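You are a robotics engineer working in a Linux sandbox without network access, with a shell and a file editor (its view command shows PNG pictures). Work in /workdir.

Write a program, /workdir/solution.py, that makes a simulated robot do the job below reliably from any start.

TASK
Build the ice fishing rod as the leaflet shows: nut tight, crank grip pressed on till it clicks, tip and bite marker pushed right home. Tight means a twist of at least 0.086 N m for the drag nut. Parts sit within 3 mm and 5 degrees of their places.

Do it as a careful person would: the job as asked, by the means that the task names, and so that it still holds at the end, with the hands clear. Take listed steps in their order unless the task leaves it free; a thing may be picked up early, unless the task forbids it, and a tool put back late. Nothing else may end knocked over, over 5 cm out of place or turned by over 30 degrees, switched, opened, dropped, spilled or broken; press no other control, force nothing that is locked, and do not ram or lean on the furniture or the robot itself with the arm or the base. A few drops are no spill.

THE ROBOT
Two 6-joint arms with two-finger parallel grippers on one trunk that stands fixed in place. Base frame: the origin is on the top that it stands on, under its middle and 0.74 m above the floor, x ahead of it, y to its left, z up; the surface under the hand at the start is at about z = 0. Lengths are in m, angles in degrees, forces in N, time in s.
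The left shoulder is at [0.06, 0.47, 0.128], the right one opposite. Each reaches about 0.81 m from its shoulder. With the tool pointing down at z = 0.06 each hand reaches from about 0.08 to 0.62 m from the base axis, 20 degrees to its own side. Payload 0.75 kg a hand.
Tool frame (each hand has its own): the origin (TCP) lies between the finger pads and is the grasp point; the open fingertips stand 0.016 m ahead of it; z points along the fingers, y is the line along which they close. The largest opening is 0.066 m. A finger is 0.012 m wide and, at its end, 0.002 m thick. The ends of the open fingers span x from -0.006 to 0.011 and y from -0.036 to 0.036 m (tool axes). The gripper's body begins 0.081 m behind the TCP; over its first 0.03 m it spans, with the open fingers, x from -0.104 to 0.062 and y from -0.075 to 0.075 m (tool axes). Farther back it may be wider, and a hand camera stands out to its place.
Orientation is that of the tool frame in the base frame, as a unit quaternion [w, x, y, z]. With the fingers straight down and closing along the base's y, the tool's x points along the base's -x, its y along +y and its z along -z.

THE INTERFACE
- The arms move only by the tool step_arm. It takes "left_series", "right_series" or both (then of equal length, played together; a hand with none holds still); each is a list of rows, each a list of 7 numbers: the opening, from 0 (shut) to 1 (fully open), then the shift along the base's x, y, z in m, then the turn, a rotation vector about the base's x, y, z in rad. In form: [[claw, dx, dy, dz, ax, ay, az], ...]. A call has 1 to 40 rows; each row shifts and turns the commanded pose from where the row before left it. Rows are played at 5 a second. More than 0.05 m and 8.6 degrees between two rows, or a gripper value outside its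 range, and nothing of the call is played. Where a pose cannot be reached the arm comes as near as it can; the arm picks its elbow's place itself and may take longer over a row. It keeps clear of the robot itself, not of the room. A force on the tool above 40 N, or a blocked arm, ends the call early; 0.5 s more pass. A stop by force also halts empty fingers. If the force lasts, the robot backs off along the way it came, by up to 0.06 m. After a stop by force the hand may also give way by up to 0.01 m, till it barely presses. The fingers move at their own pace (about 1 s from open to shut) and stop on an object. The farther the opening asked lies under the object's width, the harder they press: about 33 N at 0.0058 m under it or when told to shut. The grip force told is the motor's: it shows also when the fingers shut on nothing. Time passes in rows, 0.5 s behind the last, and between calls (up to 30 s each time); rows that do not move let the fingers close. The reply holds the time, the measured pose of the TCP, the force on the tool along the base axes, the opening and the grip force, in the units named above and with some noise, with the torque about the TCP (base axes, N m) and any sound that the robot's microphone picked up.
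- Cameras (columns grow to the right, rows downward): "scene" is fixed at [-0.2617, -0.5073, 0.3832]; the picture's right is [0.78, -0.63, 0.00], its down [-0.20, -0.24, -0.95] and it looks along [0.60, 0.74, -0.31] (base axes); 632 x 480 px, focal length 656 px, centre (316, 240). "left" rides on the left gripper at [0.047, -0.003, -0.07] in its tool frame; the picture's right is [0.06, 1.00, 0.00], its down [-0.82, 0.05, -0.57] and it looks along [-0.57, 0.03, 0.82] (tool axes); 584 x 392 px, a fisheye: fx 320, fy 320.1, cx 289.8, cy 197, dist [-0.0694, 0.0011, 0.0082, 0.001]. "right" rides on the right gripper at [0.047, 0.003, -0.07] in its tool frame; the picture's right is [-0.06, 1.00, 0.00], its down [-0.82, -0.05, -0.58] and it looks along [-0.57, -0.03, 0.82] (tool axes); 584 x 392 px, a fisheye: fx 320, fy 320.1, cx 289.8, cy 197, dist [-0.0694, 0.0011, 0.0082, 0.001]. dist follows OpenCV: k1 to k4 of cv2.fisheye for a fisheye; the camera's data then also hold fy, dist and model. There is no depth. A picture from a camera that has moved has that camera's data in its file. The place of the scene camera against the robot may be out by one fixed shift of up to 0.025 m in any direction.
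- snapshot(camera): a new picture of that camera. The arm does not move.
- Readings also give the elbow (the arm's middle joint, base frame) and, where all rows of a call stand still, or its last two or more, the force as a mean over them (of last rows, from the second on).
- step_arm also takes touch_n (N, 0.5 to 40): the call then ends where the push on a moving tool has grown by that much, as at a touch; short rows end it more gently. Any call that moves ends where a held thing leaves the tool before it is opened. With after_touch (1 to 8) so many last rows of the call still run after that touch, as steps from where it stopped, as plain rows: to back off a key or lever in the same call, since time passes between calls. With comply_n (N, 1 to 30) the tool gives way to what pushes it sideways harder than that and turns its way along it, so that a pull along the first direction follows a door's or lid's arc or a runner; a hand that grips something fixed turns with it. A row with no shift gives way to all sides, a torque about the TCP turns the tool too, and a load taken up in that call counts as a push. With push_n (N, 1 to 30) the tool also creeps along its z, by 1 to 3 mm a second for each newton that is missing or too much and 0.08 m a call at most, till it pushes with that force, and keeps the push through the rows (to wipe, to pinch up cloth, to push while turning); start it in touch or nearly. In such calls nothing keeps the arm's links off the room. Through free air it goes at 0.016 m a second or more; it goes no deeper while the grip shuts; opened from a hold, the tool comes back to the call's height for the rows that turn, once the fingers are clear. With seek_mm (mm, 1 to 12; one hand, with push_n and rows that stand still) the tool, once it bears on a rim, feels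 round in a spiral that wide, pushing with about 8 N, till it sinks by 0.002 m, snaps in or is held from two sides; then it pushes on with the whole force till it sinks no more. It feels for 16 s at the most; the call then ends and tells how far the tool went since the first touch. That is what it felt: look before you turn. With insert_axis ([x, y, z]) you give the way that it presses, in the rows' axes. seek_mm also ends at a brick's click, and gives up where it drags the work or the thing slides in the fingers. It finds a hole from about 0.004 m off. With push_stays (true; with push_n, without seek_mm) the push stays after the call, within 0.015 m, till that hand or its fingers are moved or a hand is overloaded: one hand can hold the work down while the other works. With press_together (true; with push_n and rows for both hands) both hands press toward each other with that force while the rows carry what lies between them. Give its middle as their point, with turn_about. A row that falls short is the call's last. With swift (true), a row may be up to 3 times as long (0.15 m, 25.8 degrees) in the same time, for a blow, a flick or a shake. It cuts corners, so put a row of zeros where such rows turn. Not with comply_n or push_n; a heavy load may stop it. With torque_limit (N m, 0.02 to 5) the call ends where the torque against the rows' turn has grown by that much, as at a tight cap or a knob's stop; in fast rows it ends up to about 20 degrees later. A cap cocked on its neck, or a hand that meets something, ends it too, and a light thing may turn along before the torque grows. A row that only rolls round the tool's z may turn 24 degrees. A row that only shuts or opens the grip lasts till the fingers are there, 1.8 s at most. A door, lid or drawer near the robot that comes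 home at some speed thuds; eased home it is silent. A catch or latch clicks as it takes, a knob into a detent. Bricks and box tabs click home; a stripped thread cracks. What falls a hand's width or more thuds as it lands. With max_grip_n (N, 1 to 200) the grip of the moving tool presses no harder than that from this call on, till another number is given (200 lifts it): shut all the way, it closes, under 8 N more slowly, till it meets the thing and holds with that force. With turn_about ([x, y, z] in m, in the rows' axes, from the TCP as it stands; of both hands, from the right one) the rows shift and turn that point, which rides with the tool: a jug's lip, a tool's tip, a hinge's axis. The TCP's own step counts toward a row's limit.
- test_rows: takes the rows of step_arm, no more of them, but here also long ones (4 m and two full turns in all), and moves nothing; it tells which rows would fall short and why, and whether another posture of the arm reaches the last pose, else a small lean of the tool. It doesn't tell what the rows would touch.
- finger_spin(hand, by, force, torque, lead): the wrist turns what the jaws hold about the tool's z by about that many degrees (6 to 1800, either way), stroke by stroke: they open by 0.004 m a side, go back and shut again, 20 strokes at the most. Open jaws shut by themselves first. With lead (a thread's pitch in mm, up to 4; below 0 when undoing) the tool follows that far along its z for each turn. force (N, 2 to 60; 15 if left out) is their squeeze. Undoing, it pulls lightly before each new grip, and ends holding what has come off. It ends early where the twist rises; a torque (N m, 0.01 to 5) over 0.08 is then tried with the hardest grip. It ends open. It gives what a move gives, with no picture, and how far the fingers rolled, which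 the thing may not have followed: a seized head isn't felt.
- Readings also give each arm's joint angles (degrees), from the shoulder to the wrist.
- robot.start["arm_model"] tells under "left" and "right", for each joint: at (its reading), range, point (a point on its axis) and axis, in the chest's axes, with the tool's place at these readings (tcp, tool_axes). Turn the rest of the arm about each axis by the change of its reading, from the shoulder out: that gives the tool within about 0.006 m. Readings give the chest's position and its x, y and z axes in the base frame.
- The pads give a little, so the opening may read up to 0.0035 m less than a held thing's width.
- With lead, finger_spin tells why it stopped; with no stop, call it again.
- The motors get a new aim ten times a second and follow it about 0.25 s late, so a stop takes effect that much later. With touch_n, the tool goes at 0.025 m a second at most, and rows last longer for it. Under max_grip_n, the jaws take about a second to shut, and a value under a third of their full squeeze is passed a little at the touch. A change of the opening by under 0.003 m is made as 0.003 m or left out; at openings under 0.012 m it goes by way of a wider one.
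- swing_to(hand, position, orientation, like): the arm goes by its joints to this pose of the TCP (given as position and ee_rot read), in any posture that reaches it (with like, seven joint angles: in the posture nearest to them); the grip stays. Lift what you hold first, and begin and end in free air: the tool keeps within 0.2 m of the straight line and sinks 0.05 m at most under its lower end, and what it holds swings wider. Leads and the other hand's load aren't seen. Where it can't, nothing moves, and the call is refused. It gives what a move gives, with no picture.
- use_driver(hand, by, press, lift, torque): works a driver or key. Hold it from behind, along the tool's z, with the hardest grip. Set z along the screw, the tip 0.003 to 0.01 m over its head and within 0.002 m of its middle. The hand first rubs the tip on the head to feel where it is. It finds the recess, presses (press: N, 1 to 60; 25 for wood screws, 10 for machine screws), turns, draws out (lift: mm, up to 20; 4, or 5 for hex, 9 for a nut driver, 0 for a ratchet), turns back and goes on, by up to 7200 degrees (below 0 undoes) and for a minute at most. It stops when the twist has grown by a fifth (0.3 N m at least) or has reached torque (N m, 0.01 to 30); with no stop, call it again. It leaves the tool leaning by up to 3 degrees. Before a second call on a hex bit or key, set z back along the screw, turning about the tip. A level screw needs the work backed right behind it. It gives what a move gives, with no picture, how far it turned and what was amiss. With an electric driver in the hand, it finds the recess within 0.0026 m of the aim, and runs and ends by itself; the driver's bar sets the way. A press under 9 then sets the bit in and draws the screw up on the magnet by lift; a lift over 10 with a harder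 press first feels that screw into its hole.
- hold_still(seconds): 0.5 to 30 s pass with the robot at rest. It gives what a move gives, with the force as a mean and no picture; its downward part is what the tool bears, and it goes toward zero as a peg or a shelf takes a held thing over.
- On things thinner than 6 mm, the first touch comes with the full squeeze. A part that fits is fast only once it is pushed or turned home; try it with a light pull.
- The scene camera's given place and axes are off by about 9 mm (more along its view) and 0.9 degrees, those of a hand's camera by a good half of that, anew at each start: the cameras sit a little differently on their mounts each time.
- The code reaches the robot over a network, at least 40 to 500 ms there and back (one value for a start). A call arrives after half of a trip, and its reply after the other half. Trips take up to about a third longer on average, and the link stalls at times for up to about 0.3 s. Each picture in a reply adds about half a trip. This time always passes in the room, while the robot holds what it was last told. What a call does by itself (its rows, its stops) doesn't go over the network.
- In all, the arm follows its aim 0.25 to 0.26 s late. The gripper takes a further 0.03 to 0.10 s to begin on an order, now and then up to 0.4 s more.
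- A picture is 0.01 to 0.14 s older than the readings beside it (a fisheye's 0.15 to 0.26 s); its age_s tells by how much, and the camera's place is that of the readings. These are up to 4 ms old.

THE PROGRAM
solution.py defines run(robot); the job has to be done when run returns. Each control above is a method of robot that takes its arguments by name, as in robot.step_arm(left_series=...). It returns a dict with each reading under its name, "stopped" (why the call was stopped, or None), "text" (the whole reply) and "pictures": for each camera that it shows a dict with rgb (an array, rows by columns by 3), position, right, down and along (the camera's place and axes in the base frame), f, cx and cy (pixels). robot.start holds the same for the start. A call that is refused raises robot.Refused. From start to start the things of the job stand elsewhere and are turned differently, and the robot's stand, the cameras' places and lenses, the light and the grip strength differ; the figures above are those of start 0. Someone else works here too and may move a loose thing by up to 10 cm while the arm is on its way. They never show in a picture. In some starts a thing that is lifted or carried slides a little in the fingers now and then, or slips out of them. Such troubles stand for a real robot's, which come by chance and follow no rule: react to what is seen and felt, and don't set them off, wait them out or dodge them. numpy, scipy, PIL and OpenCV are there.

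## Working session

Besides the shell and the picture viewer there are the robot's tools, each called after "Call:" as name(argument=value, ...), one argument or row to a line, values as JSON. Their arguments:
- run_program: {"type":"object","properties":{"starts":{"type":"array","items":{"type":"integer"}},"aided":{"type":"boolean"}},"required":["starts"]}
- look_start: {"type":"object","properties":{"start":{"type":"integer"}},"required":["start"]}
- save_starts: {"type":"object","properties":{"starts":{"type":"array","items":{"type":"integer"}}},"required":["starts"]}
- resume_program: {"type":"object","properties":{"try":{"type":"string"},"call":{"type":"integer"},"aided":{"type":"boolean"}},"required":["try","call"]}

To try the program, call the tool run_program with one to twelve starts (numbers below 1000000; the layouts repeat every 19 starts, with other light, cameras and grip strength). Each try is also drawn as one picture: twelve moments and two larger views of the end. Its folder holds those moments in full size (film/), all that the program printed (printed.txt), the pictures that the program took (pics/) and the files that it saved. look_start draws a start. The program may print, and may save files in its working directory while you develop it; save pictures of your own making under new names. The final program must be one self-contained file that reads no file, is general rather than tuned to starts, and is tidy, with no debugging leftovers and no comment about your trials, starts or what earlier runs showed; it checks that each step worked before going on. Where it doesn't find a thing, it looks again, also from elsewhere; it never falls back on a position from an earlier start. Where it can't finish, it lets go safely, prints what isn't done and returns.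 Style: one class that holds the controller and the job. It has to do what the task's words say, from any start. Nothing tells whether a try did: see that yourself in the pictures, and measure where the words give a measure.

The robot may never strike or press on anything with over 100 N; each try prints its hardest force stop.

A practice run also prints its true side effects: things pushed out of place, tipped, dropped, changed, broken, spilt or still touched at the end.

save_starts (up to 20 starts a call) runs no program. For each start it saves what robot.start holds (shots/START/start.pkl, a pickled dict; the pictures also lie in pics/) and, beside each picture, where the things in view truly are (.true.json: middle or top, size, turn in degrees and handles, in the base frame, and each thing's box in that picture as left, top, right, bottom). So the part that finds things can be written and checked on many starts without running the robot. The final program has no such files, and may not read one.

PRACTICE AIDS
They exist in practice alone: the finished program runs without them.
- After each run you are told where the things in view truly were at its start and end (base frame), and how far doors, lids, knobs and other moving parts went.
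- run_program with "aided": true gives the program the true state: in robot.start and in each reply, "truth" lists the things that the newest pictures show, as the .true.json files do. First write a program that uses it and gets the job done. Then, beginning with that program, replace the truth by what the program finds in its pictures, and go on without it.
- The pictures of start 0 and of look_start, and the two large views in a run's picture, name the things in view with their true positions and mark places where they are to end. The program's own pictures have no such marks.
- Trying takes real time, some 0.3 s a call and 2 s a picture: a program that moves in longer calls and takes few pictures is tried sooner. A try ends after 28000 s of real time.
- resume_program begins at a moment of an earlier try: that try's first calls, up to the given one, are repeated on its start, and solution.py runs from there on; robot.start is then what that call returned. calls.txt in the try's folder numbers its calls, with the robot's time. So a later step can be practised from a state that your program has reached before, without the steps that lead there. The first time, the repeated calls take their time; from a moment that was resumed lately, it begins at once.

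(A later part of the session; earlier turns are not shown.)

```bash
cd /workdir && sed -n 400,780p src/job.py
```

```text
                    best = strain + lean / 90, inverse(handle.frame) @ tool
        if best is None:
            raise Mishap('the handle cannot be held')
        arm.grip = 46 * MM
        self.travel(arm, offset(z=0.045) @ handle.frame @ best[1])
        self.find(arm, handle)
        self.move(arm, offset(z=0.02) @ handle.frame @ best[1], within=MM)
        self.move(arm, handle.frame @ best[1], within=0.7 * MM, step=0.006)
        self.jaws(arm, 0)
        if abs(arm.width - 26 * MM) > 4 * MM:
            raise Mishap('the fingers did not close on the cork')
        arm.holds = handle
        self.centre(arm)
        self.loosen(handle, (1.5, 1.5, 0.3), (0.3, 0.3, 2))

    def release_handle(self):
        self.let_go(self.left, 16 * MM, 0.04)
        self.set_down(self.handle, self.handle.frame, 3 * MM, 2 * DEG)

    def round_nut(self, height=0.0):
        """The right hand's pose at the beginning of a stroke, with the fingertips just over the spool's pin."""
        joints = backward(self.right.shoulder, pointing(carry(self.handle.frame, (0, 0, 34.5 * MM + FINGER_END + height)), 0))
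        return forward(self.right.shoulder, np.r_[joints[:5], -STROKE / 2])

    def twist(self, arm):
        """The torque against a tightening turn, as a mean of some readings."""
        readings = [self.reply[arm.name + '_torque'][2]]
        for _ in range(5):
            self.read(self.robot.hold_still(seconds=0.5))
            readings.append(self.reply[arm.name + '_torque'][2])
        return np.mean(readings)

    def tighten_nut(self):
        """Screw the nut down stroke by stroke with the right wrist, while the left hand holds the handle."""
        nut, handle, arm = self.parts['nut'], self.handle, self.right
        self.hold_handle()
        arm.grip = 40 * MM
        self.travel(arm, self.round_nut(0.05))
        self.look(arm)
        if not self.track(handle):
            raise Mishap('the handle is not where it was')
        self.move(arm, self.round_nut(0.016), MM)
        running, tight = [], False
        for _ in range(14):
            self.look(arm)
            self.track(handle)
            self.track(nut)
            if np.any(np.abs(difference(self.round_nut(), arm.frame, np.zeros(3))[:3]) > np.array([1.5, 1.5, 2.5]) * MM):
                self.move(arm, self.round_nut(), 0.8 * MM, step=0.006)
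                self.centre(arm)
            self.jaws(arm, 0)
            if abs(arm.width - nut.width + MM) > 3 * MM:
                raise Mishap('the fingers did not close on the nut')
            if self.roll(arm, STROKE / 2 - 25 * DEG, torque_limit=0.1):
                running.append(self.twist(arm))
            else:
                for _ in range(8):
                    self.roll(arm, arm.joints[5] + 4 * DEG)
                    twist = self.twist(arm)
                    print('    twist', round(twist, 3), np.round(running, 3), arm.joints[5] / DEG)
                    tight = twist > np.median(running or [0.03]) + 0.15
                    if tight:
                        break
            self.jaws(arm, 31 * MM)
            self.loosen(handle, (1, 1, 0.5), (0.4, 0.4, 1))
            self.loosen(nut, (0, 0, 1), (0, 0, 0))
            if tight:
                break
            self.roll(arm, -STROKE / 2)
        self.let_go(arm, 8 * MM, 0.03)
        self.release_handle()
        self.find(arm, handle)
        self.loosen(nut, (0, 0, 1), (0, 0, 0))
        if not (tight and self.track(nut) and nut.frame[2, 3] < NUT_HOME + 2.5 * MM):
            raise Mishap('the drag nut is not down and tight')

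    # ------------------------------------------------------------ the crank

    def find_pin(self, arm):
        """Look straight down on the spool and turn its frame's x toward the pin."""
        spool, handle = self.parts['spool'], self.handle
        arm.grip = OPENING
        for tool in self.view_poses(arm, handle.frame[:3, 3]):
            self.travel(arm, tool)
            self.find(arm, handle)
            if self.track(spool):
                angle, clear = pin_bearing(self.view, self.where(spool), self.pieces(spool))
                if clear > 0.15:
                    spool.frame = spool.frame @ pose(rot_z(angle))
                    return
        raise Mishap("the spool's pin is not seen")

    def crank_grasp(self, frame):
        """The tool pose that takes the lying crank grip aslant from its closed end, so that it can be stood up."""
        crank = self.parts['crank']
        return pointing(carry(frame, crank.grip_spot), yaw_of(crank, frame), 47 * DEG) @ offset(-4.5 * MM, 0, -13 * MM)

    def lay_out_crank(self, target):
        """Lay the crank grip down where, and turned so that, a hand can take it aslant and bring it to the target."""
        crank, shape, places = self.parts['crank'], hand_shape(27 * MM), []
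        for arm in self.arms:
            frame = resting(crank, np.zeros(3), 0)
            fitting = self.plan_spin(arm, inverse(self.crank_grasp(frame)) @ frame, target, crank.width + 6 * MM)
            pieces = self.obstacles(arm, crank)
            for spot, gap in self.free_spots(arm, crank) if fitting else ():
                for yaw in SPINS[::2]:
                    frame = resting(crank, spot, yaw)
                    strain = self.ease(arm, self.crank_grasp(frame), shape, pieces)
                    if strain is not None:
                        places.append((fitting[0] + strain - gap / 0.06, frame))
        places = [frame for _, frame in sorted(places, key=lambda entry: entry[0])]

        def cost_of(arm, hold, count=12):
            pieces = self.obstacles(arm, crank)
            for rank, place in enumerate(places[:count]):
                strain = self.ease(arm, place @ inverse(hold), shape, pieces)
                if strain is not None:
                    yield strain + 0.1 * rank, place

        def suits(arm, hold):
            return min((cost for cost, _ in cost_of(arm, hold)), default=None)

        arm = self.pick(crank, lambda: self.plan_grasp(crank, self.arms, self.grasps(crank), suits))
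        options = list(cost_of(arm, crank.frame, 100))
        if not options:
            raise Mishap('the crank grip cannot be laid out as it is held')
        self.put_down(arm, min(options, key=lambda entry: entry[0])[1])

    def fit_crank(self, crank):
        """Stand the crank grip on the spool's pin and press it down till it clicks."""
        if not self.mounted(crank):
            if crank.carrier is None:
                self.find_pin(self.right)
            if crank.carrier is None or crank.frame[2, 2] > -0.35:
                self.lay_out_crank(self.place_of(crank))
            arm = self.fetch(crank, lambda part: [(0, self.crank_grasp(part.frame))], self.arms)
            self.travel(arm, self.before_mouth(arm, 0.02))
            self.loosen(self.handle, (2, 2, 0), (0, 0, 2))
            self.clicked = False
            self.feed(arm, 1.5 * MM)
            self.leave_on(arm)
            self.find(arm, self.handle)
            if not self.track(crank):
                raise Mishap('the crank grip is not seen on its pin')
        if not self.clicked:
            self.press_down(self.view.arm, crank)

    def press_down(self, arm, crank):
        """Press on the crank grip's top with both fingertips, harder and harder, till it clicks."""
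        top = carry(self.where(crank), (0, 0, CRANK_LENGTH))
        tools = [pointing(top, yaw) @ offset(-PAD_MIDDLE, 0, -FINGER_END) for yaw in SPINS]
        tool, arm.grip = self.easiest(arm, tools, 20 * MM, crank)[0], 20 * MM
        self.travel(arm, offset(z=0.015) @ tool)
        self.find(arm, self.handle)
        if not self.track(crank):
            raise Mishap('the crank grip is not seen on its pin')
        tool = offset(*(carry(self.where(crank), (0, 0, CRANK_LENGTH)) - top)) @ tool
        self.jaws(arm, 3.5 * MM)
        for leeway in np.linspace(1, 2, 5) * MM:
            self.move(arm, offset(z=2.5 * MM) @ tool, 0.6 * MM)
            self.advance(arm, offset(z=-2 * MM) @ tool, -UP, 1.5 * MM)
            if np.linalg.norm((arm.frame - tool)[:2, 3]) < leeway:
                break
            self.move(arm, offset(z=3 * MM) @ arm.frame, free=False)
        touch = arm.told
        for force in range(20, 80, 7):
            if self.clicked or self.reply[arm.name + '_force'][2] > 33 or not self.command(self.pushing(arm, touch, -force * UP)):
                break
            print('   press', force, self.reply[arm.name + '_force'], (inverse(tool) @ arm.frame)[:3, 3] / MM, self.clicked)
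        self.centre(arm)
        self.move(arm, offset(z=0.02) @ arm.frame, free=False)
        if not self.clicked:
            raise Mishap('the crank grip has not clicked')

    # ------------------------------------------------------------ the tip and the marker

    def sight_tip(self, arm):
        """Look at the tip's thin end from above."""
        tip = self.parts['tip']
        end = self.where(tip) @ offset(z=TIP_LENGTH)
        self.travel(arm, pointing(end[:3, 3], heading(end[:3, 2])) @ offset(-0.03, 0.025, -0.04))
        self.look(arm)
        self.loosen(tip, (0, 0, 0), (0.5, 0.5, 0.5))
        if not self.track(tip):
            raise Mishap('the tip is not where it was')

    def squeeze(self, force):
        """Push with that force with the right hand, and against it with the left one."""
        self.command({**self.pushing(self.right, self.right.told, force), **self.pushing(self.left, self.left.told, -force)})

    def push_home(self, part):
        """Push the part in the right hand against the handle in the left one. Tell whether it stopped at its seat."""
        way, seat = -self.place_of(part)[:3, 2], self.place_of(part)[:3, 3] - self.left.frame[:3, 3]
        left, start = np.inf, self.left.frame
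        for force in (6, 11, 16, 16, 16, 16, 16, 16):
            self.squeeze(force * way)
            before, left = left, (self.left.frame[:3, 3] + seat - self.where(part)[:3, 3]) @ way
            print('   push', force, round(left / MM, 1), self.reply['right_force'], self.reply['left_force'])
            if left < -6 * MM or force > 15 and before - left < 0.4 * MM:
                break
        self.squeeze(0 * way)
        self.handle.frame = offset(*(self.left.frame - start)[:2, 3]) @ self.handle.frame
        return -6 * MM < left < 3 * MM

    def push_on(self, part):
        """Push the tip into the socket, or the marker onto the tip, while the left hand holds the handle."""
        arm, home = self.right, False
        if self.mounted(part):
            self.hold_handle()
            self.regrip(arm, part)
            home = self.push_home(part)
            if not home:
                self.back_out(arm)
        else:
            self.fetch(part, self.grasps, [arm])
            self.travel(arm, self.raised(arm, self.before_mouth(arm, 0.045)))
            self.hold_handle()
        if not home:
            if part.base.lying:
                self.sight_tip(arm)
            self.travel(arm, self.before_mouth(arm, 0.013))
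            self.feed(arm, finish=self.push_home)
        self.leave_on(arm)
        self.release_handle()
        if not self.mounted(part) or (inverse(part.seat) @ part.frame)[2, 3] > 2.5 * MM:
            raise Mishap(f'the {part.title} is not home')

    def regrip(self, arm, part):
        """Take hold of the tip or the marker where it sits on the rod."""
        arm.grip = part.width + 14 * MM
        for height in (0.03, 0.012, 0):
            frame = self.where(part)
            tool = pointing(carry(frame, part.grip_spot), heading(frame[:3, 2])) @ offset(-part.grip_aside, 0, -part.grip_depth - height)
            (self.travel if height > 0.02 else self.move)(arm, tool)
            self.move(arm, tool, 0.7 * MM)
            self.look(arm)
            self.track(part.base)
            self.track(part)
        self.grip(arm, part)

    # ------------------------------------------------------------ the job

    def fit_nut(self, nut):
        self.slip_on(nut)
        self.tighten_nut()

    def caught(self, part):
        """Whether a held part is so far in, or so near a level mouth, that lifting it might lift the rod."""
        if part is self.handle or not self.known(part.base):
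            return False
        mouth = self.where(part.base) @ part.mouth
        *aside, before = carry(inverse(mouth), self.where(part)[:3, 3])
        return np.hypot(*aside) < 0.01 and before < (-2 * MM if mouth[2, 2] > 0.5 else 0.015)

    def look_for(self, part):
        """Look from above for a loose part that may have moved. Return the arm that is best placed for it."""
        def handiest():
            return min(self.arms, key=lambda arm: np.linalg.norm(part.frame[:3, 3] - arm.shoulder) + 0.1 * arm.parked)

        if part.frame is None:
            self.survey([part])
        arm = handiest()
        self.park(self.other(arm))
        self.travel(arm, self.view_poses(arm, carry(part.frame, part.middle), 0.115)[0])
        self.loosen(part, (5, 5, 0), (0, 0, 5))
        self.find(arm, part)
        return handiest()

    def stands(self, part):
        """Find a part that has fallen, and tell from close by whether it is the right way up."""
        arm = self.look_for(part)
        for tool in self.view_poses(arm, carry(part.frame, part.middle), 0.09, 25 * DEG)[:2] if len(part.rolls) > 1 else ():
            self.travel(arm, tool)
            self.look(arm)
            if self.search(part) and not tumbled(part, part.frame):
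                break
        return not tumbled(part, part.frame)

    def turn_up(self, part):
        """Take a tumbled part aslant, and lay it down with the hand aslant the other way, which rolls it a quarter turn."""
        def aslant(yaw, slant):
            tilts = (0, slant) if part is self.handle else (slant, 0)
            depth = 13 * MM if part is self.parts['nut'] else 9 * MM
            return pointing(carry(part.frame, part.grip_spot), yaw, *tilts) @ offset(-PAD_MIDDLE, 0, -depth)

        def grasps():
            along = heading(part.frame[:3, 0 if part is self.handle else 2])
            yaws = SPINS[::2] if part.frame[2, 2] < -0.9 else (along, along + np.pi)
            return [(0, aslant(yaw, slant)) for slant in SLANTS for yaw in yaws]

        def release(arm, hold):
            tilts = {np.arccos((aslant(0, slant) @ hold)[2, 2]): slant for slant in SLANTS}
            tilt = min(tilts, key=lambda tilt: tilt + np.pi * (tilt > 55 * DEG and np.abs(part.rolls - tilt).min() > 20 * DEG))
            frame = aslant(0, tilts[tilt]) @ hold
            holds = [inverse(aslant(0, slant)) @ frame for slant in SLANTS[:2]] if tumbled(part, frame) else [hold]
            best = self.plan_place(arm, part, frame[:3, :3], *holds)
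            return (best[0] + tilt / (15 * DEG), best[1]) if best else (None, None)

        arm = self.pick(part, lambda: self.plan_grasp(part, self.arms, grasps(), lambda arm, hold: release(arm, hold)[0]))
        _, place = release(arm, part.frame)
        if place is None:
            raise Mishap(f'there is no room to turn the {part.title} over')
        self.put_down(arm, place)
        arm.grip = OPENING

    def set_upright(self, part):
        for _ in range(5):
            if part.carrier is None and self.stands(part):
                return
            self.turn_up(part)
        raise Mishap(f'the {part.title} does not come to rest the right way up')

    def recover(self):
        """After a mishap, free the handle, rise, and look for the handle and for what has left the fingers."""
        self.read(self.robot.hold_still(seconds=1.0))
        for arm in (self.right, self.left):
            part = arm.holds
            if part is not None and part.carrier is None:
                self.release_handle()
            elif part is not None and (not self.has(arm, part) or self.caught(part)):
                self.set_down(part, self.where(part), 0.03, 1.0)
                arm.holds, part.fallen = None, True
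            if arm.holds is None and not arm.grip:
                self.jaws(arm, arm.width + 8 * MM)
            self.move(arm, self.raised(arm, arm.frame), step=0.01, free=False)
        for arm in self.arms:
            if arm.holds is None:
                arm.grip = OPENING
            elif arm.holds.hitches and not arm.holds.fallen:
                self.put_aside(arm)
            else:
                arm.holds.hitches = 1
        for part in self.parts.values():
            if part.fallen and (part is self.handle or not self.mounted(part)):
                self.set_upright(part)
            elif part is self.handle and part.carrier is None and part.frame is not None:
                self.look_for(part)
            part.fallen = False

    def attempt(self, step, *arguments):
        """Try a step till it works. Tell whether it did."""
        for tries in range(ATTEMPTS):
            try:
                if tries:
                    self.recover()
                step(*arguments)
                return True
            except (Mishap, self.robot.Refused) as mishap:
                print('trouble:', mishap)
        return False

    def take_step(self, step, part):
        """Take one step, with the handle in a good place and nothing else in the hands."""
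        if not any(arm.holds is part for arm in self.arms):
            self.lay_out_handle(self.handle)
        step(part)

    def clear_hands(self):
        for arm in self.arms:
            if arm.holds:
                self.put_aside(arm)
            self.park(arm)

    def build(self):
        """Take the leaflet's steps in their order, then clear the hands and tell what is left undone."""
        steps = {'handle': self.lay_out_handle, 'cork': self.slip_on, 'spool': self.slip_on, 'brass': self.slip_on,
                 'nut': self.fit_nut, 'crank': self.fit_crank, 'tip': self.push_on, 'marker': self.push_on}
        undone = list(steps)
        self.attempt(self.survey, list(self.parts.values()))
        while undone and self.attempt(self.take_step, steps[undone[0]], self.parts[undone[0]]):
            undone.pop(0)
        if undone:
            self.attempt(self.recover)
        self.attempt(self.clear_hands)
        print('Not done: ' + ', '.join(self.parts[name].title for name in undone) if undone else 'The rod is built.')


def run(robot):
    RodBuilder(robot).build()
```

```bash
cd /workdir && cat src/parts.py src/wrap.py exp/res.py exp/all.py
```

```text
# ---------------------------------------------------------------- the parts

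LYING = pose(rot_y(90 * DEG))
ROD_AXIS = offset(z=13.6 * MM) @ LYING
SHOULDER, SPINDLE_TOP, SOCKET_MOUTH = 25.5 * MM, 40.5 * MM, 84.3 * MM
PIN_RADIUS, PIN_TOP, SPOOL_TOP = 22.6 * MM, 24 * MM, 13 * MM
CRANK_LENGTH, TIP_LENGTH = 25 * MM, 200 * MM
END_FOR_END = pose(rot_x(np.pi), (0, 0, CRANK_LENGTH))
JOINTS = {  # the part that takes it, the frame of the mouth on that part, how deep it goes, how much is left to a push
    'cork': ('handle', offset(z=SPINDLE_TOP), 32.5 * MM, 10 * MM),
    'spool': ('handle', offset(z=SPINDLE_TOP), 29.5 * MM, 4 * MM),
    'brass': ('handle', offset(z=SPINDLE_TOP), 16.1 * MM, 2 * MM),
    'nut': ('handle', offset(z=SPINDLE_TOP), 7.5 * MM, 2 * MM),
    'crank': ('spool', offset(x=PIN_RADIUS, z=PIN_TOP), 10 * MM, 4.5 * MM),
    'tip': ('handle', offset(x=SOCKET_MOUTH) @ ROD_AXIS, 31 * MM, 20 * MM),
    'marker': ('tip', offset(z=TIP_LENGTH), 18 * MM, 13.5 * MM)}
TUMBLES = {'handle': (134, -134), 'spool': (180, 90, -90), 'nut': (180, 90, -90)}  # how a fall may leave a part rolled
REACHES = (10, 7, 5, 3, 2, 2)
SPINS = np.arange(0, 360, 15) * DEG
POST, FOOT = lathe(None, [(0, 60), (400, 60)], sides=12), lathe(None, [(0, 112), (60, 112)], sides=16)
BOARD, TIP_REST = block(None, (-115, -30, 0), (85, 30, 8)), block(None, (-7, -62, 0), (183, 18, 8))
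SURVEY_POSES = [  # x, y, yaw and lean of a hand: together they show all of the table that the arms reach
    (0.17, 0.22, 180, -12), (0.27, 0.26, 180, 0), (0.33, 0.26, 180, 8), (0.12, 0.05, 180, -24), (0.17, -0.14, 180, -12),
    (0.3, -0.14, 180, 4), (0.34, -0.14, 135, -12), (0.3, -0.22, 90, -24), (0.12, -0.2, 180, -24), (0.3, -0.38, 90, -24),
    (0.34, -0.38, 180, -24), (0.34, 0.46, 180, -24), (0.34, 0.38, 225, -12), (0.3, 0.3, 270, -24), (0.3, 0.05, 180, -12)]


def make_part(title, solids, middle, colour, area, levels, lying=False, width=0.0, grip=(0, 0, 0, 0), tilt=1, least=0.6):
    """A part: its shape, and for finding it its main colour, that colour's area and its middle's heights at rest."""
    return Record(title=title, solids=solids, middle=np.array(middle) * MM, colour=colour, area=area * MM * MM,
                  levels=np.array(levels) * MM, lying=lying, width=width * MM, skin=skin(solids),
                  grip_spot=np.array([0, 0, grip[0]]) * MM, grip_depth=grip[1] * MM, grip_aside=grip[2] * MM,
                  grip_above=grip[3] * MM, tilt=tilt, least=least, laid_out=2 if colour in ('black', 'white') else 1,
                  frame=None, carrier=None, home=None, touched=False, fallen=False, merit=0.0, missed=[], hitches=0)


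def make_parts():
    """All parts, each with z along its own axis and the origin at the end that goes on first."""
    def face(colour, height, radius):
        return lathe(colour, [(height - 0.05, radius), (height + 0.05, radius)], sides=24)

    handle = [lathe('green', [(0, 35), (6, 35), (7.1, 33.9)], sides=48),
              block('green', (31.1, -10.6, -0.5), (52.3, 10.6, 24.7), 2.2),
              block('green', (-50.2, -11.9, -0.5), (-32.2, 11.9, 25.5), 2.2),
              lathe('green', [(50, 9.55), (83.7, 9.55), (84.3, 9)], ROD_AXIS),
              lathe('cork', [(-150.3, 11.4), (-144.7, 13.6), (-100, 14.1), (-49.7, 12.3)], ROD_AXIS),
              lathe(None, [(7, 4), (25.5, 4), (39, 3.2), (40.5, 2)], sides=12)]
    spool = [lathe('red', [(11.8, 29.3), (13, 29.3)], sides=48), lathe('red', [(0, 29.3), (1.3, 29.3)], sides=48),
             lathe('line', [(1.3, 27.3), (11.8, 27.3)]), face('hole', 13, 4.27), face('hole', 0, 4.27)]
    nut = [lathe('black', [(4, 12.55), (12.7, 12.55), (14, 11.2)]), lathe('black', [(0, 7), (4, 7)], sides=24),
           face('brass', 14, 5.45), face('brass', 0, 5.45)]
    tip = [lathe('black', [(0, 2.4), (1.3, 3.95), (30.5, 3.95)]), lathe('black', [(30.2, 6.8), (55.2, 6.8), (60, 3.4)]),
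           lathe('yellow', [(59.5, 2.26), (199, 1.8), (200.5, 1)], sides=16)]
    marker = [lathe('orange', [(0, 5.45), (24.1, 5.45), (27, 3)]), lathe(None, [(27, 1.3), (51, 1.3)], sides=8),
              lathe('red', [(50.9, 1.9), (52.4, 3.4), (56.2, 3.4), (57.7, 1.9)], sides=16)]
    crank = [lathe('white', [(0, 6.02), (22.1, 6.5), (25, 5.25)]), face('end', 25, 5.25)]
    cork = [lathe('cork', [(0, 15.95), (3, 15.95)]), face('hole', 3, 4.7)]
    brass = [lathe('brass', [(0, 10.8), (2, 10.8)]), face('hole', 2, 4.85)]
    parts = {
        'handle': make_part('handle', handle, (8, 0, 12), 'green', 5200, [12], False, 23.8, (0, 16, 3, 16), 0.3),
        'cork': make_part('cork washer', cork, (0, 0, 1.5), 'cork', 760, [19.5, 9.5, 1.5], False, 32, (1.5, 12.5, 3, 8), 1.5, 0.72),
        'spool': make_part('spool', spool, (0, 0, 11), 'red', 2700, [11], False, 58, (4, 16, 3, 13), 0.3),
        'brass': make_part('brass washer', brass, (0, 0, 1), 'brass', 320, [19, 9, 1], False, 22, (1, 13, 3, 8), 1.5),
        'nut': make_part('drag nut', nut, (0, 0, 10), 'black', 520, [10, 18], False, 25, (8, 16, 0, 10), 1),
        'crank': make_part('crank grip', crank, (0, 0, 12.5), 'white', 300, [6.5, 14.5], True, 13, (14, 12.8, 3, 12), 5, 0.45),
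        'tip': make_part('tip', tip, (0, 0, 45), 'yellow', 620, [20, 6], True, 14, (44, 11, 3, 14), 0.5),
        'marker': make_part('bite marker', marker, (0, 0, 13), 'orange', 290, [20, 5.5], True, 11, (17, 12, 3, 12), 2)}
    for name, (base, mouth, depth, spare) in JOINTS.items():
        vars(parts[name]).update(base=parts[base], mouth=mouth, depth=depth, spare=spare, seat=mouth @ offset(z=-depth))
    for name, part in parts.items():
        part.rolls = np.array((0, *TUMBLES.get(name, ()))) * DEG
    parts['handle'].grip_spot = np.array([-41, 0, 12]) * MM
    return parts


def resting(part, spot, yaw, roll=0.0):
    """The frame of a part that rests with its middle at that spot."""
    rotation = rot_z(yaw) @ (LYING[:3, :3] if part.lying else rot_x(roll))
    return pose(rotation, spot - rotation @ part.middle)


def foot_of(part, frame):
    return carry(frame, part.skin)[:, 2].min()


def tumbled(part, frame):
    return not part.lying and frame[2, 2] < 0.5


def yaw_of(part, frame):
    return heading(frame[:3, 2 if part.lying else 0])


def colour_map(view, colour):
    """How much each pixel looks like that colour, from 0 to 1; white counts where it outshines its surroundings."""
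    if colour not in view.maps:
        tone = tones(view.rgb)
        view.maps[colour] = np.exp(-0.25 * unlike(colour, tone) ** 2)
        if colour == 'white':
            light = cv2.GaussianBlur(tone[..., 0] + 2 * tone[..., 2], (0, 0), 1)
            stride = int(np.clip(2 / view.pose[2, 3], 4, 22))
            around = cv2.resize(percentile_filter(light[::stride, ::stride], 70, 13), light.shape[::-1])
            view.maps[colour] = np.clip((light - around) / 0.2, 0, 1) * (unlike(colour, tone) < 2)
    return view.maps[colour].astype(np.float32)


def slide(view, part, frame, span, others=()):
    """Move a frame across the line of sight to where its outline fits the picture's borders best."""
    marks = outline(view, part.solids, frame, others, 120)
    if len(marks.points) < 10:
        return frame
    steps = np.linspace(-span, span, 31)
    shifts = np.stack(np.meshgrid(steps, steps), -1).reshape(-1, 2)
    pixels, gap = marks.pixels[:, None] + shifts, max(2, span / 20) * marks.normals[:, None]
    inner, outer = sample(view.rgb, pixels - gap), sample(view.rgb, pixels + gap)
    clear, _ = clearness(marks, inner, outer, (outer - inner) / 6)
    total = np.mean(clear * sample(view.free, pixels), 0) - 0.1 * np.linalg.norm(shifts, axis=1) / span
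    middle = carry(frame, marks.points).mean(0)
    ray = to_rays(view, to_pixels(view, middle) + shifts[np.argmax(total)])
    return offset(*(view.pose[:3, 3] + ray * np.linalg.norm(middle - view.pose[:3, 3]) - middle)) @ frame


def blob_guesses(view, part):
    """Frames in which the part might rest, from patches of its colour that have about its size."""
    mask = ((colour_map(view, part.colour) > 0.45) * view.free).astype(np.uint8)
    count, labels, stats, _ = cv2.connectedComponentsWithStats(cv2.morphologyEx(mask, cv2.MORPH_CLOSE, np.ones((3, 3))))
    eye, found = view.pose[:3, 3], []
    for label in np.flatnonzero(stats[1:, cv2.CC_STAT_AREA] > 25) + 1:
        spots = to_level(view, np.argwhere(labels == label)[:, ::-1], part.levels[0])
        centre = spots.mean(0)
        distance = np.linalg.norm(centre - eye)
        size = len(spots) * (distance / view.focal[0]) ** 2 * np.sqrt(distance / abs(eye[2] - centre[2])) / part.area
        if not (0.25 < size < 2.5 and distance < min(0.55, 1.8 * eye[2])):
            continue
        way = np.append(np.linalg.eigh(np.cov(spots[:, :2].T))[1][:, 1], 0)
        if part.colour == 'yellow':
            guesses = [resting(part, centre + side * way * shift, heading(side * way)) for side in (1, -1)
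                       for along in [(spots - centre) @ way * side] for shift in (along.min() - 0.015, along.max() - 0.155)]
        else:
            sides = (1, -1) if part.lying or part.colour == 'green' else (1,)
            rolls = part.rolls if part.fallen else (0,)
            guesses = [resting(part, centre, heading(side * way), roll) for side in sides for roll in rolls]
            rise = (eye - centre) / (eye - centre)[2]
            guesses = [offset(*(-rise * foot_of(part, guess) * tumbled(part, guess))) @ guess for guess in guesses]
        found.append((abs(np.log(size)), guesses))
    return [guess for _, guesses in sorted(found, key=lambda entry: entry[0])[:6] for guess in guesses]


def fit_near(view, part, expected, spread, span, others, pivot=None):
    """The best fit from several first guesses round the expected frame; a held part may have swung on its pivot."""
    def rating(found):
        drift = difference(found.frame, expected, part.middle)
        return found.score - 0.08 * np.log1p(drift @ firmness @ drift / 4)

    slid, firmness = slide(view, part, expected, span, others), np.linalg.inv(spread)
    fits = [fit(view, part, guess, expected, firmness, others, reaches)
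            for guess, reaches in ((slid, REACHES), (slid, REACHES[3:]), (expected, REACHES[2:]))]
    if max(found.score for found in fits) < 0.75:
        swings = [np.zeros(3)] if pivot is None else [pivot * angle * DEG for angle in (0, -24, -10, 10, 24)]
        for swung in swings:
            guess = change(expected, np.r_[0, 0, 0, swung], carry(expected, part.grip_spot))
            guess = slide(view, part, guess, span + 25, others)
            fits += [fit(view, part, guess, expected, firmness / 10, others, reaches) for reaches in ((14, *REACHES), REACHES[2:])]
    return max(fits, key=rating)


def fit_resting(view, part, guess):
    """Fit a part that is at rest, starting near the guess."""
    prior = slide(view, part, guess, 12)
    firmness = firm(0.015, (8 if part.fallen else 2) * DEG, 15 * DEG, rise=0.006)
    found = max((fit(view, part, prior, prior, firmness, reaches=reaches) for reaches in (REACHES, REACHES[3:])),
                key=lambda found: found.score)
    height = carry(found.frame, part.middle)[2]
    distance = np.linalg.norm(found.frame[:3, 3] - view.pose[:3, 3])
    if np.abs(height - part.levels).min() > 0.012 + 0.05 * distance + 0.012 * part.fallen:
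        found.score = 0.0
    found.merit = merit(view, part, found) if found.score else 0.0
    return found


def merit(view, part, found):
    """How surely a fit is that part, with nothing else to go by: all its colours seen, bordered and filled."""
    marks, shares = found.marks, []
    for colour in {piece.colour for piece in part.solids} & set(PALETTE):
        own = marks.inside == colour
        if own.sum() < 3:
            return 0.0
        shares.append(found.support[own].mean() * min(1.0, 0.35 + own.sum() / np.sum(marks.wanted == colour)))
    own = marks.inside == part.colour
    fill = 2 * sample(colour_map(view, part.colour), (marks.pixels[own] - 2 * marks.normals[own])[None]).mean()
    if part.colour == 'white':
        fill = (outshines(view, found.frame) - 0.03) / 0.08 * (found.seen > 0.8)
    if part.colour == 'red' and part.fallen:  # only its pin tells the spool's top from its underside
        fill = min(fill, 0.85 if tumbled(part, found.frame) else pin_bearing(view, found.frame, [])[1] / 0.08)
    return np.sqrt(min(shares) * np.mean(shares)) * np.clip(fill, 0, 1)


def lightness(view, points):
    return tones(sample(view.rgb, to_pixels(view, np.asarray(points))[None])[0])[:, 0]


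def outshines(view, crank):
    """By how much the lying crank grip is brighter than what lies beside it and beyond its ends, at the least."""
    middle, along = carry(crank, (0, 0, CRANK_LENGTH / 2)), crank[:3, 2]
    across, spread = unit(np.cross(along, middle - view.pose[:3, 3])), np.linspace(-1, 1, 9)[:, None] * MM
    own = np.percentile(lightness(view, np.vstack([middle + 9 * spread * along + k * MM * across for k in (-3, 0, 3)])), 70)
    sides = [middle + 10 * spread * along + side * 9 * MM * across for side in (-1, 1)]
    sides += [middle + 4 * spread * across + side * 17.5 * MM * along for side in (-1, 1)]
    return own - max(lightness(view, points).mean() for points in sides)


def wrong_way_round(view, crank):
    """Whether the lying crank grip's outline fits better end for end, or its hole shows where it should be closed."""
    end, frame = UP * CRANK_LENGTH, crank.frame
    sight = carry(inverse(frame), view.pose[:3, 3]) - end
    if np.linalg.norm(sight) > 0.2 or unit(sight)[2] < -0.7:
        return False
    if unit(sight)[2] < 0.6:
        level, firmness = resting(crank, carry(frame, crank.middle), yaw_of(crank, frame)), firm(3 * MM, 1.5 * DEG, 3 * DEG)
        own, other = (fit(view, crank, guess, guess, firmness, reaches=(3, 2, 2, 2)) for guess in (level, level @ END_FOR_END))
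        return other.score > own.score + 0.03
    across = unit(np.cross(sight, UP))
    spots = end + np.arange(-1.5, 1.6, 0.25)[:, None] * MM * unit(np.cross(across, sight))
    left, middle, right = (np.mean([lightness(view, carry(frame, spots + (shift + k) * MM * across)) for k in (-0.8, 0, 0.8)], 0)
                           for shift in (-3.5, 0, 3.5))
    return (np.minimum(left, right) - middle).max() > 0.25


def pin_bearing(view, spool, others):
    """The angle about the spool's axis at which its pin stands out against its face, and how clearly."""
    angles = np.arange(0, 360, 0.5) * DEG
    across = np.array([-1.2, 0, 1.2, -3.4, -2.8, 2.8, 3.4]) * MM
    stick = np.array([(PIN_RADIUS, y, z) for y in across for z in np.linspace(SPOOL_TOP + 3 * MM, PIN_TOP - 0.5 * MM, 6)])
    pixels = to_pixels(view, carry(spool, np.array([stick @ rot_z(angle).T for angle in angles])))
    eye, rays = view.pose[:3, 3], to_rays(view, pixels.reshape(-1, 2))
    face = lathe(None, [(12.9, 28.3), (13, 28.3)])
    valid = (first_hit(eye, rays, [(face, spool)] + others)[0] == 0).reshape(pixels.shape[:2]) * sample(view.free, pixels)
    tone = tones(sample(view.rgb, pixels)).reshape(len(angles), len(across), -1, 3)
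    valid = valid.reshape(tone.shape[:3])
    beside = np.sum(tone[:, 3:] * valid[:, 3:, :, None], (1, 2)) / (valid[:, 3:].sum((1, 2))[:, None] + 1e-6)
    odd = np.linalg.norm((tone - beside[:, None, None]) * (0.6, 1, 0.5), axis=-1) * valid
    score = odd[:, :3].sum((1, 2)) / 18 - odd[:, 3:].sum((1, 2)) / (valid[:, 3:].sum((1, 2)) + 1e-6)
    score *= valid[:, 3:].mean((1, 2)) > 0.4
    apart = wrap(angles - angles[np.argmax(score)])
    peak = np.maximum(score - 0.5 * score.max(), 0) * (np.abs(apart) < 8 * DEG)
    return angles[np.argmax(score)] + peak @ apart / (peak.sum() + 1e-9), score.max() - score[np.abs(apart) > 15 * DEG].max()


# ======== dev wrapper
import pickle, os, sys, time, traceback
_log=open('log.txt','w'); _print=print
def print(*a,**k):
    k.pop('file',None); _print(*a,file=_log,**k); _log.flush()
    if a and str(a[0]).startswith(('trouble','Not done','The rod')) and 'test drop' not in str(a[-1]): _print(*[str(x)[:90] for x in a])
np.set_printoptions(suppress=True, linewidth=220, precision=1)
TRUTH={'handle':'rod handle','cork':'cork washer','spool':'red line spool','brass':'brass washer','nut':'drag nut','crank':'crank grip','tip':'yellow rod tip','marker':'bite marker'}
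def truth_frame(name,t):
    c=np.array(t['centre']); R=rot_z(t['yaw']*DEG); z0=t['foot_top_z'][0]
    if name=='handle': return pose(R,(c+R@[0.033,0,0])*[1,1,0])
    if name=='tip': return pose(R@rot_y(np.pi/2),c-R@[0.1,0,0])
    if name=='marker': return pose(R@rot_y(np.pi/2),c-R@[0.029,0,0])
    if name=='crank': R=R@rot_y(-t['tilt']*DEG); return pose(R,c-R@[0,0,0.0125])
    return pose(R,[c[0],c[1],z0])
class Spy:
    def __init__(s, robot): s.r=robot; s.start=robot.start; s.Refused=robot.Refused; s.n=0; s.truth={}; s.pic=None; s.npic=0
    def __getattr__(s, name):
        f=getattr(s.r,name)
        def g(**k):
            s.n+=1; r=f(**k)
            t=r.get('truth') or []
            if isinstance(t,dict): t=t.get('things',[])
            if name=='snapshot': s.pic=list(r['pictures'].values())[0]; s.npic+=1; s.truth={}
            for x in t: s.truth[x['name']]=x
            extra=[l for l in r['text'].split('\n') if l.strip() and not l.startswith(('t:','left_','right_','chest','left joints','right joints'))]
            if name!='snapshot' and (extra or r['stopped']): print(f'  [{s.n}] {name} !!',r['stopped'],extra)
            return r
        return g
_fit=fit; LAST=[]
def fit(*a,**k):
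    r=_fit(*a,**k); LAST.append(r); return r
class Dev(RodBuilder):
    def key(s,part): return [k for k,p in s.parts.items() if p is part][0]
    def note(s,kind,part,ok):
        k=s.key(part); r=max(LAST,key=lambda r:getattr(r,'merit',r.score)) if LAST else None
        t=s.robot.truth.get(TRUTH[k]); e=''
        if t is not None and s.known(part):
            d=difference(s.where(part),truth_frame(k,t),part.middle); e=f'err {d[:3]/MM}'+(f' yaw {d[5]/DEG:.1f}' if k in('handle','tip','marker') else '')
        if r is not None and hasattr(r,'marks'): s.marks.append((k,r.marks.pixels,r.support))
        if ok or kind!='search' and r is not None and getattr(r,'seen',0)>0.1:
            h=f' in hand {carry(part.frame,part.grip_spot)/MM} axis {part.frame[:3,2]/DEG}' if any(part.carrier is a for a in s.arms) else f' on handle {part.frame[:3,3]/MM} axis {part.frame[:3,2]/DEG}' if part.carrier is not None else ''
            if t is not None and part.carrier is s.handle: h+=f' TRUE z {t["foot_top_z"]} tilt {t["tilt"]}'
            print(f'  [{s.robot.n}] p{s.robot.npic} {kind} {k} {"ok" if ok else "FAIL"} {getattr(r,"merit",r.score):.2f}/{getattr(r,"seen",0):.2f} s{getattr(r,"surprise",0):.0f} {e}{h}')
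    def flush(s):
        if getattr(s,'shot',None): s.shot['marks']=s.marks; pickle.dump(s.shot,open('p%03d.pkl'%s.shot['n'],'wb'))
        s.shot=None; s.marks=[]
    def look(s,arm):
        s.flush(); v=super().look(arm)
        s.shot=dict(n=s.robot.npic,call=s.robot.n,pic=s.robot.pic,arm=arm.name,tool=arm.frame,mount=arm.mount,width=arm.width,truth=dict(s.robot.truth),told=arm.told,
                    frames={k:s.where(p) for k,p in s.parts.items() if s.known(p)},holds=arm.holds and s.key(arm.holds)); return v
    def track(s,part,*a,**k): LAST.clear(); ok=super().track(part,*a,**k); s.note('track',part,ok); return ok
    def search(s,part,*a,**k): LAST.clear(); ok=super().search(part,*a,**k); s.note('search',part,ok); return ok
    def jaws(s,arm,*a,**k): super().jaws(arm,*a,**k); print(f'  [{s.robot.n}] jaws {arm.name} {arm.grip/MM:.0f} -> {arm.width/MM:.1f} force {s.reply[arm.name+"_gripper_force"]}')
    def grip(s,arm,part,*a,**k):
        print('    before grip',s.key(part),carry(inverse(arm.frame)@s.where(part),part.grip_spot)/MM); return super().grip(arm,part,*a,**k)
    def command(s,aims,**o):
        before={a.name:a.told for a in s.arms}; r=super().command(aims,**o)
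        for a in s.arms:
            if a.name in aims:
                with open('moves.pkl','ab') as f: pickle.dump(dict(n=s.robot.n,arm=a.name,before=before[a.name],told=a.told,lead=a.lead,play=np.c_[0*a.drag,a.drag],ok=r,rows=len(aims[a.name]),grip=a.grip,w=np.r_[s.reply[a.name+'_force'],s.reply[a.name+'_torque']],holds=a.holds is not None),f)
        return r
    def take_step(s,step,part):
        super().take_step(step,part); s.tell(s.key(part)); s.checkpoint(s.key(part))
    def recover(s):
        s.checkpoint(f'r{s.robot.n}'); print(traceback.format_exc() if 0 else '',end=''); super().recover()
    def tell(s,*names):
        for k in names:
            t=s.robot.truth.get(TRUTH[k]); print('    TRUE',k,t and (t['centre'],t['foot_top_z'],'yaw',t['yaw'],'tilt',t['tilt']))
    def checkpoint(s,tag):
        s.flush(); d={k:v for k,v in vars(s).items() if k not in('robot','view','reply')}
        pickle.dump(d,open(f'state_{tag}.pkl','wb')); print(f'== checkpoint {tag} call {s.robot.n} t {s.reply["t"]} zero L {s.errors[:6]/DEG} R {s.errors[12:18]/DEG}')
    @classmethod
    def resume(cls,robot,folder,tag):
        s=cls.__new__(cls); vars(s).update(pickle.load(open(f'/workdir/runs/{folder}/state_{tag}.pkl','rb'))); s.robot=Spy(robot); s.view=None; s.clicked=False; s.vain_searches=0
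        fresh=make_parts()
        for k,p in s.parts.items():
            for a,v in vars(fresh[k]).items():
                if a=='base': p.base=s.parts[JOINTS[k][0]]
                elif a not in('frame','carrier','home','touched','fallen') or not hasattr(p,a): setattr(p,a,v)
        s.read(s.robot.hold_still(seconds=0.5)); return s
def guarded(s,f):
    try: f(s)
    except Exception as e: print(traceback.format_exc()); _print('EXC',repr(e)[:200])
    s.flush(); print('calls',s.robot.n,'pictures',s.robot.npic,'t',s.reply['t'],'cpu',round(time.process_time()))
def go(s):
    for name in STEPS:
        step={'handle': s.lay_out_handle, 'nut': s.fit_nut, 'crank': s.fit_crank, 'tip': s.push_on, 'marker': s.push_on}.get(name,s.slip_on)
        if not s.attempt(s.take_step,step,s.parts[name]): return print('Not done',name)
def run(robot):
    import glob,re
    t=robot.start['t']
    for f in sorted(glob.glob('/workdir/runs/0[3-9]*/log.txt'))[::-1]:
        for tag,tt in re.findall(r'== checkpoint (\w+) call \d+ t ([\d.]+)',open(f).read()):
            if abs(float(tt)-t)<0.051 and f.split('/')[3][:3] in RUNS:
                s=Dev.resume(robot,f.split('/')[3],tag); _print('resumed',f,tag)
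                if tag[1].isdigit(): RodBuilder.recover(s)
                return guarded(s,go)
    _print('no checkpoint',t)
def run(robot): guarded(Dev(Spy(robot)),lambda s:s.build())
```

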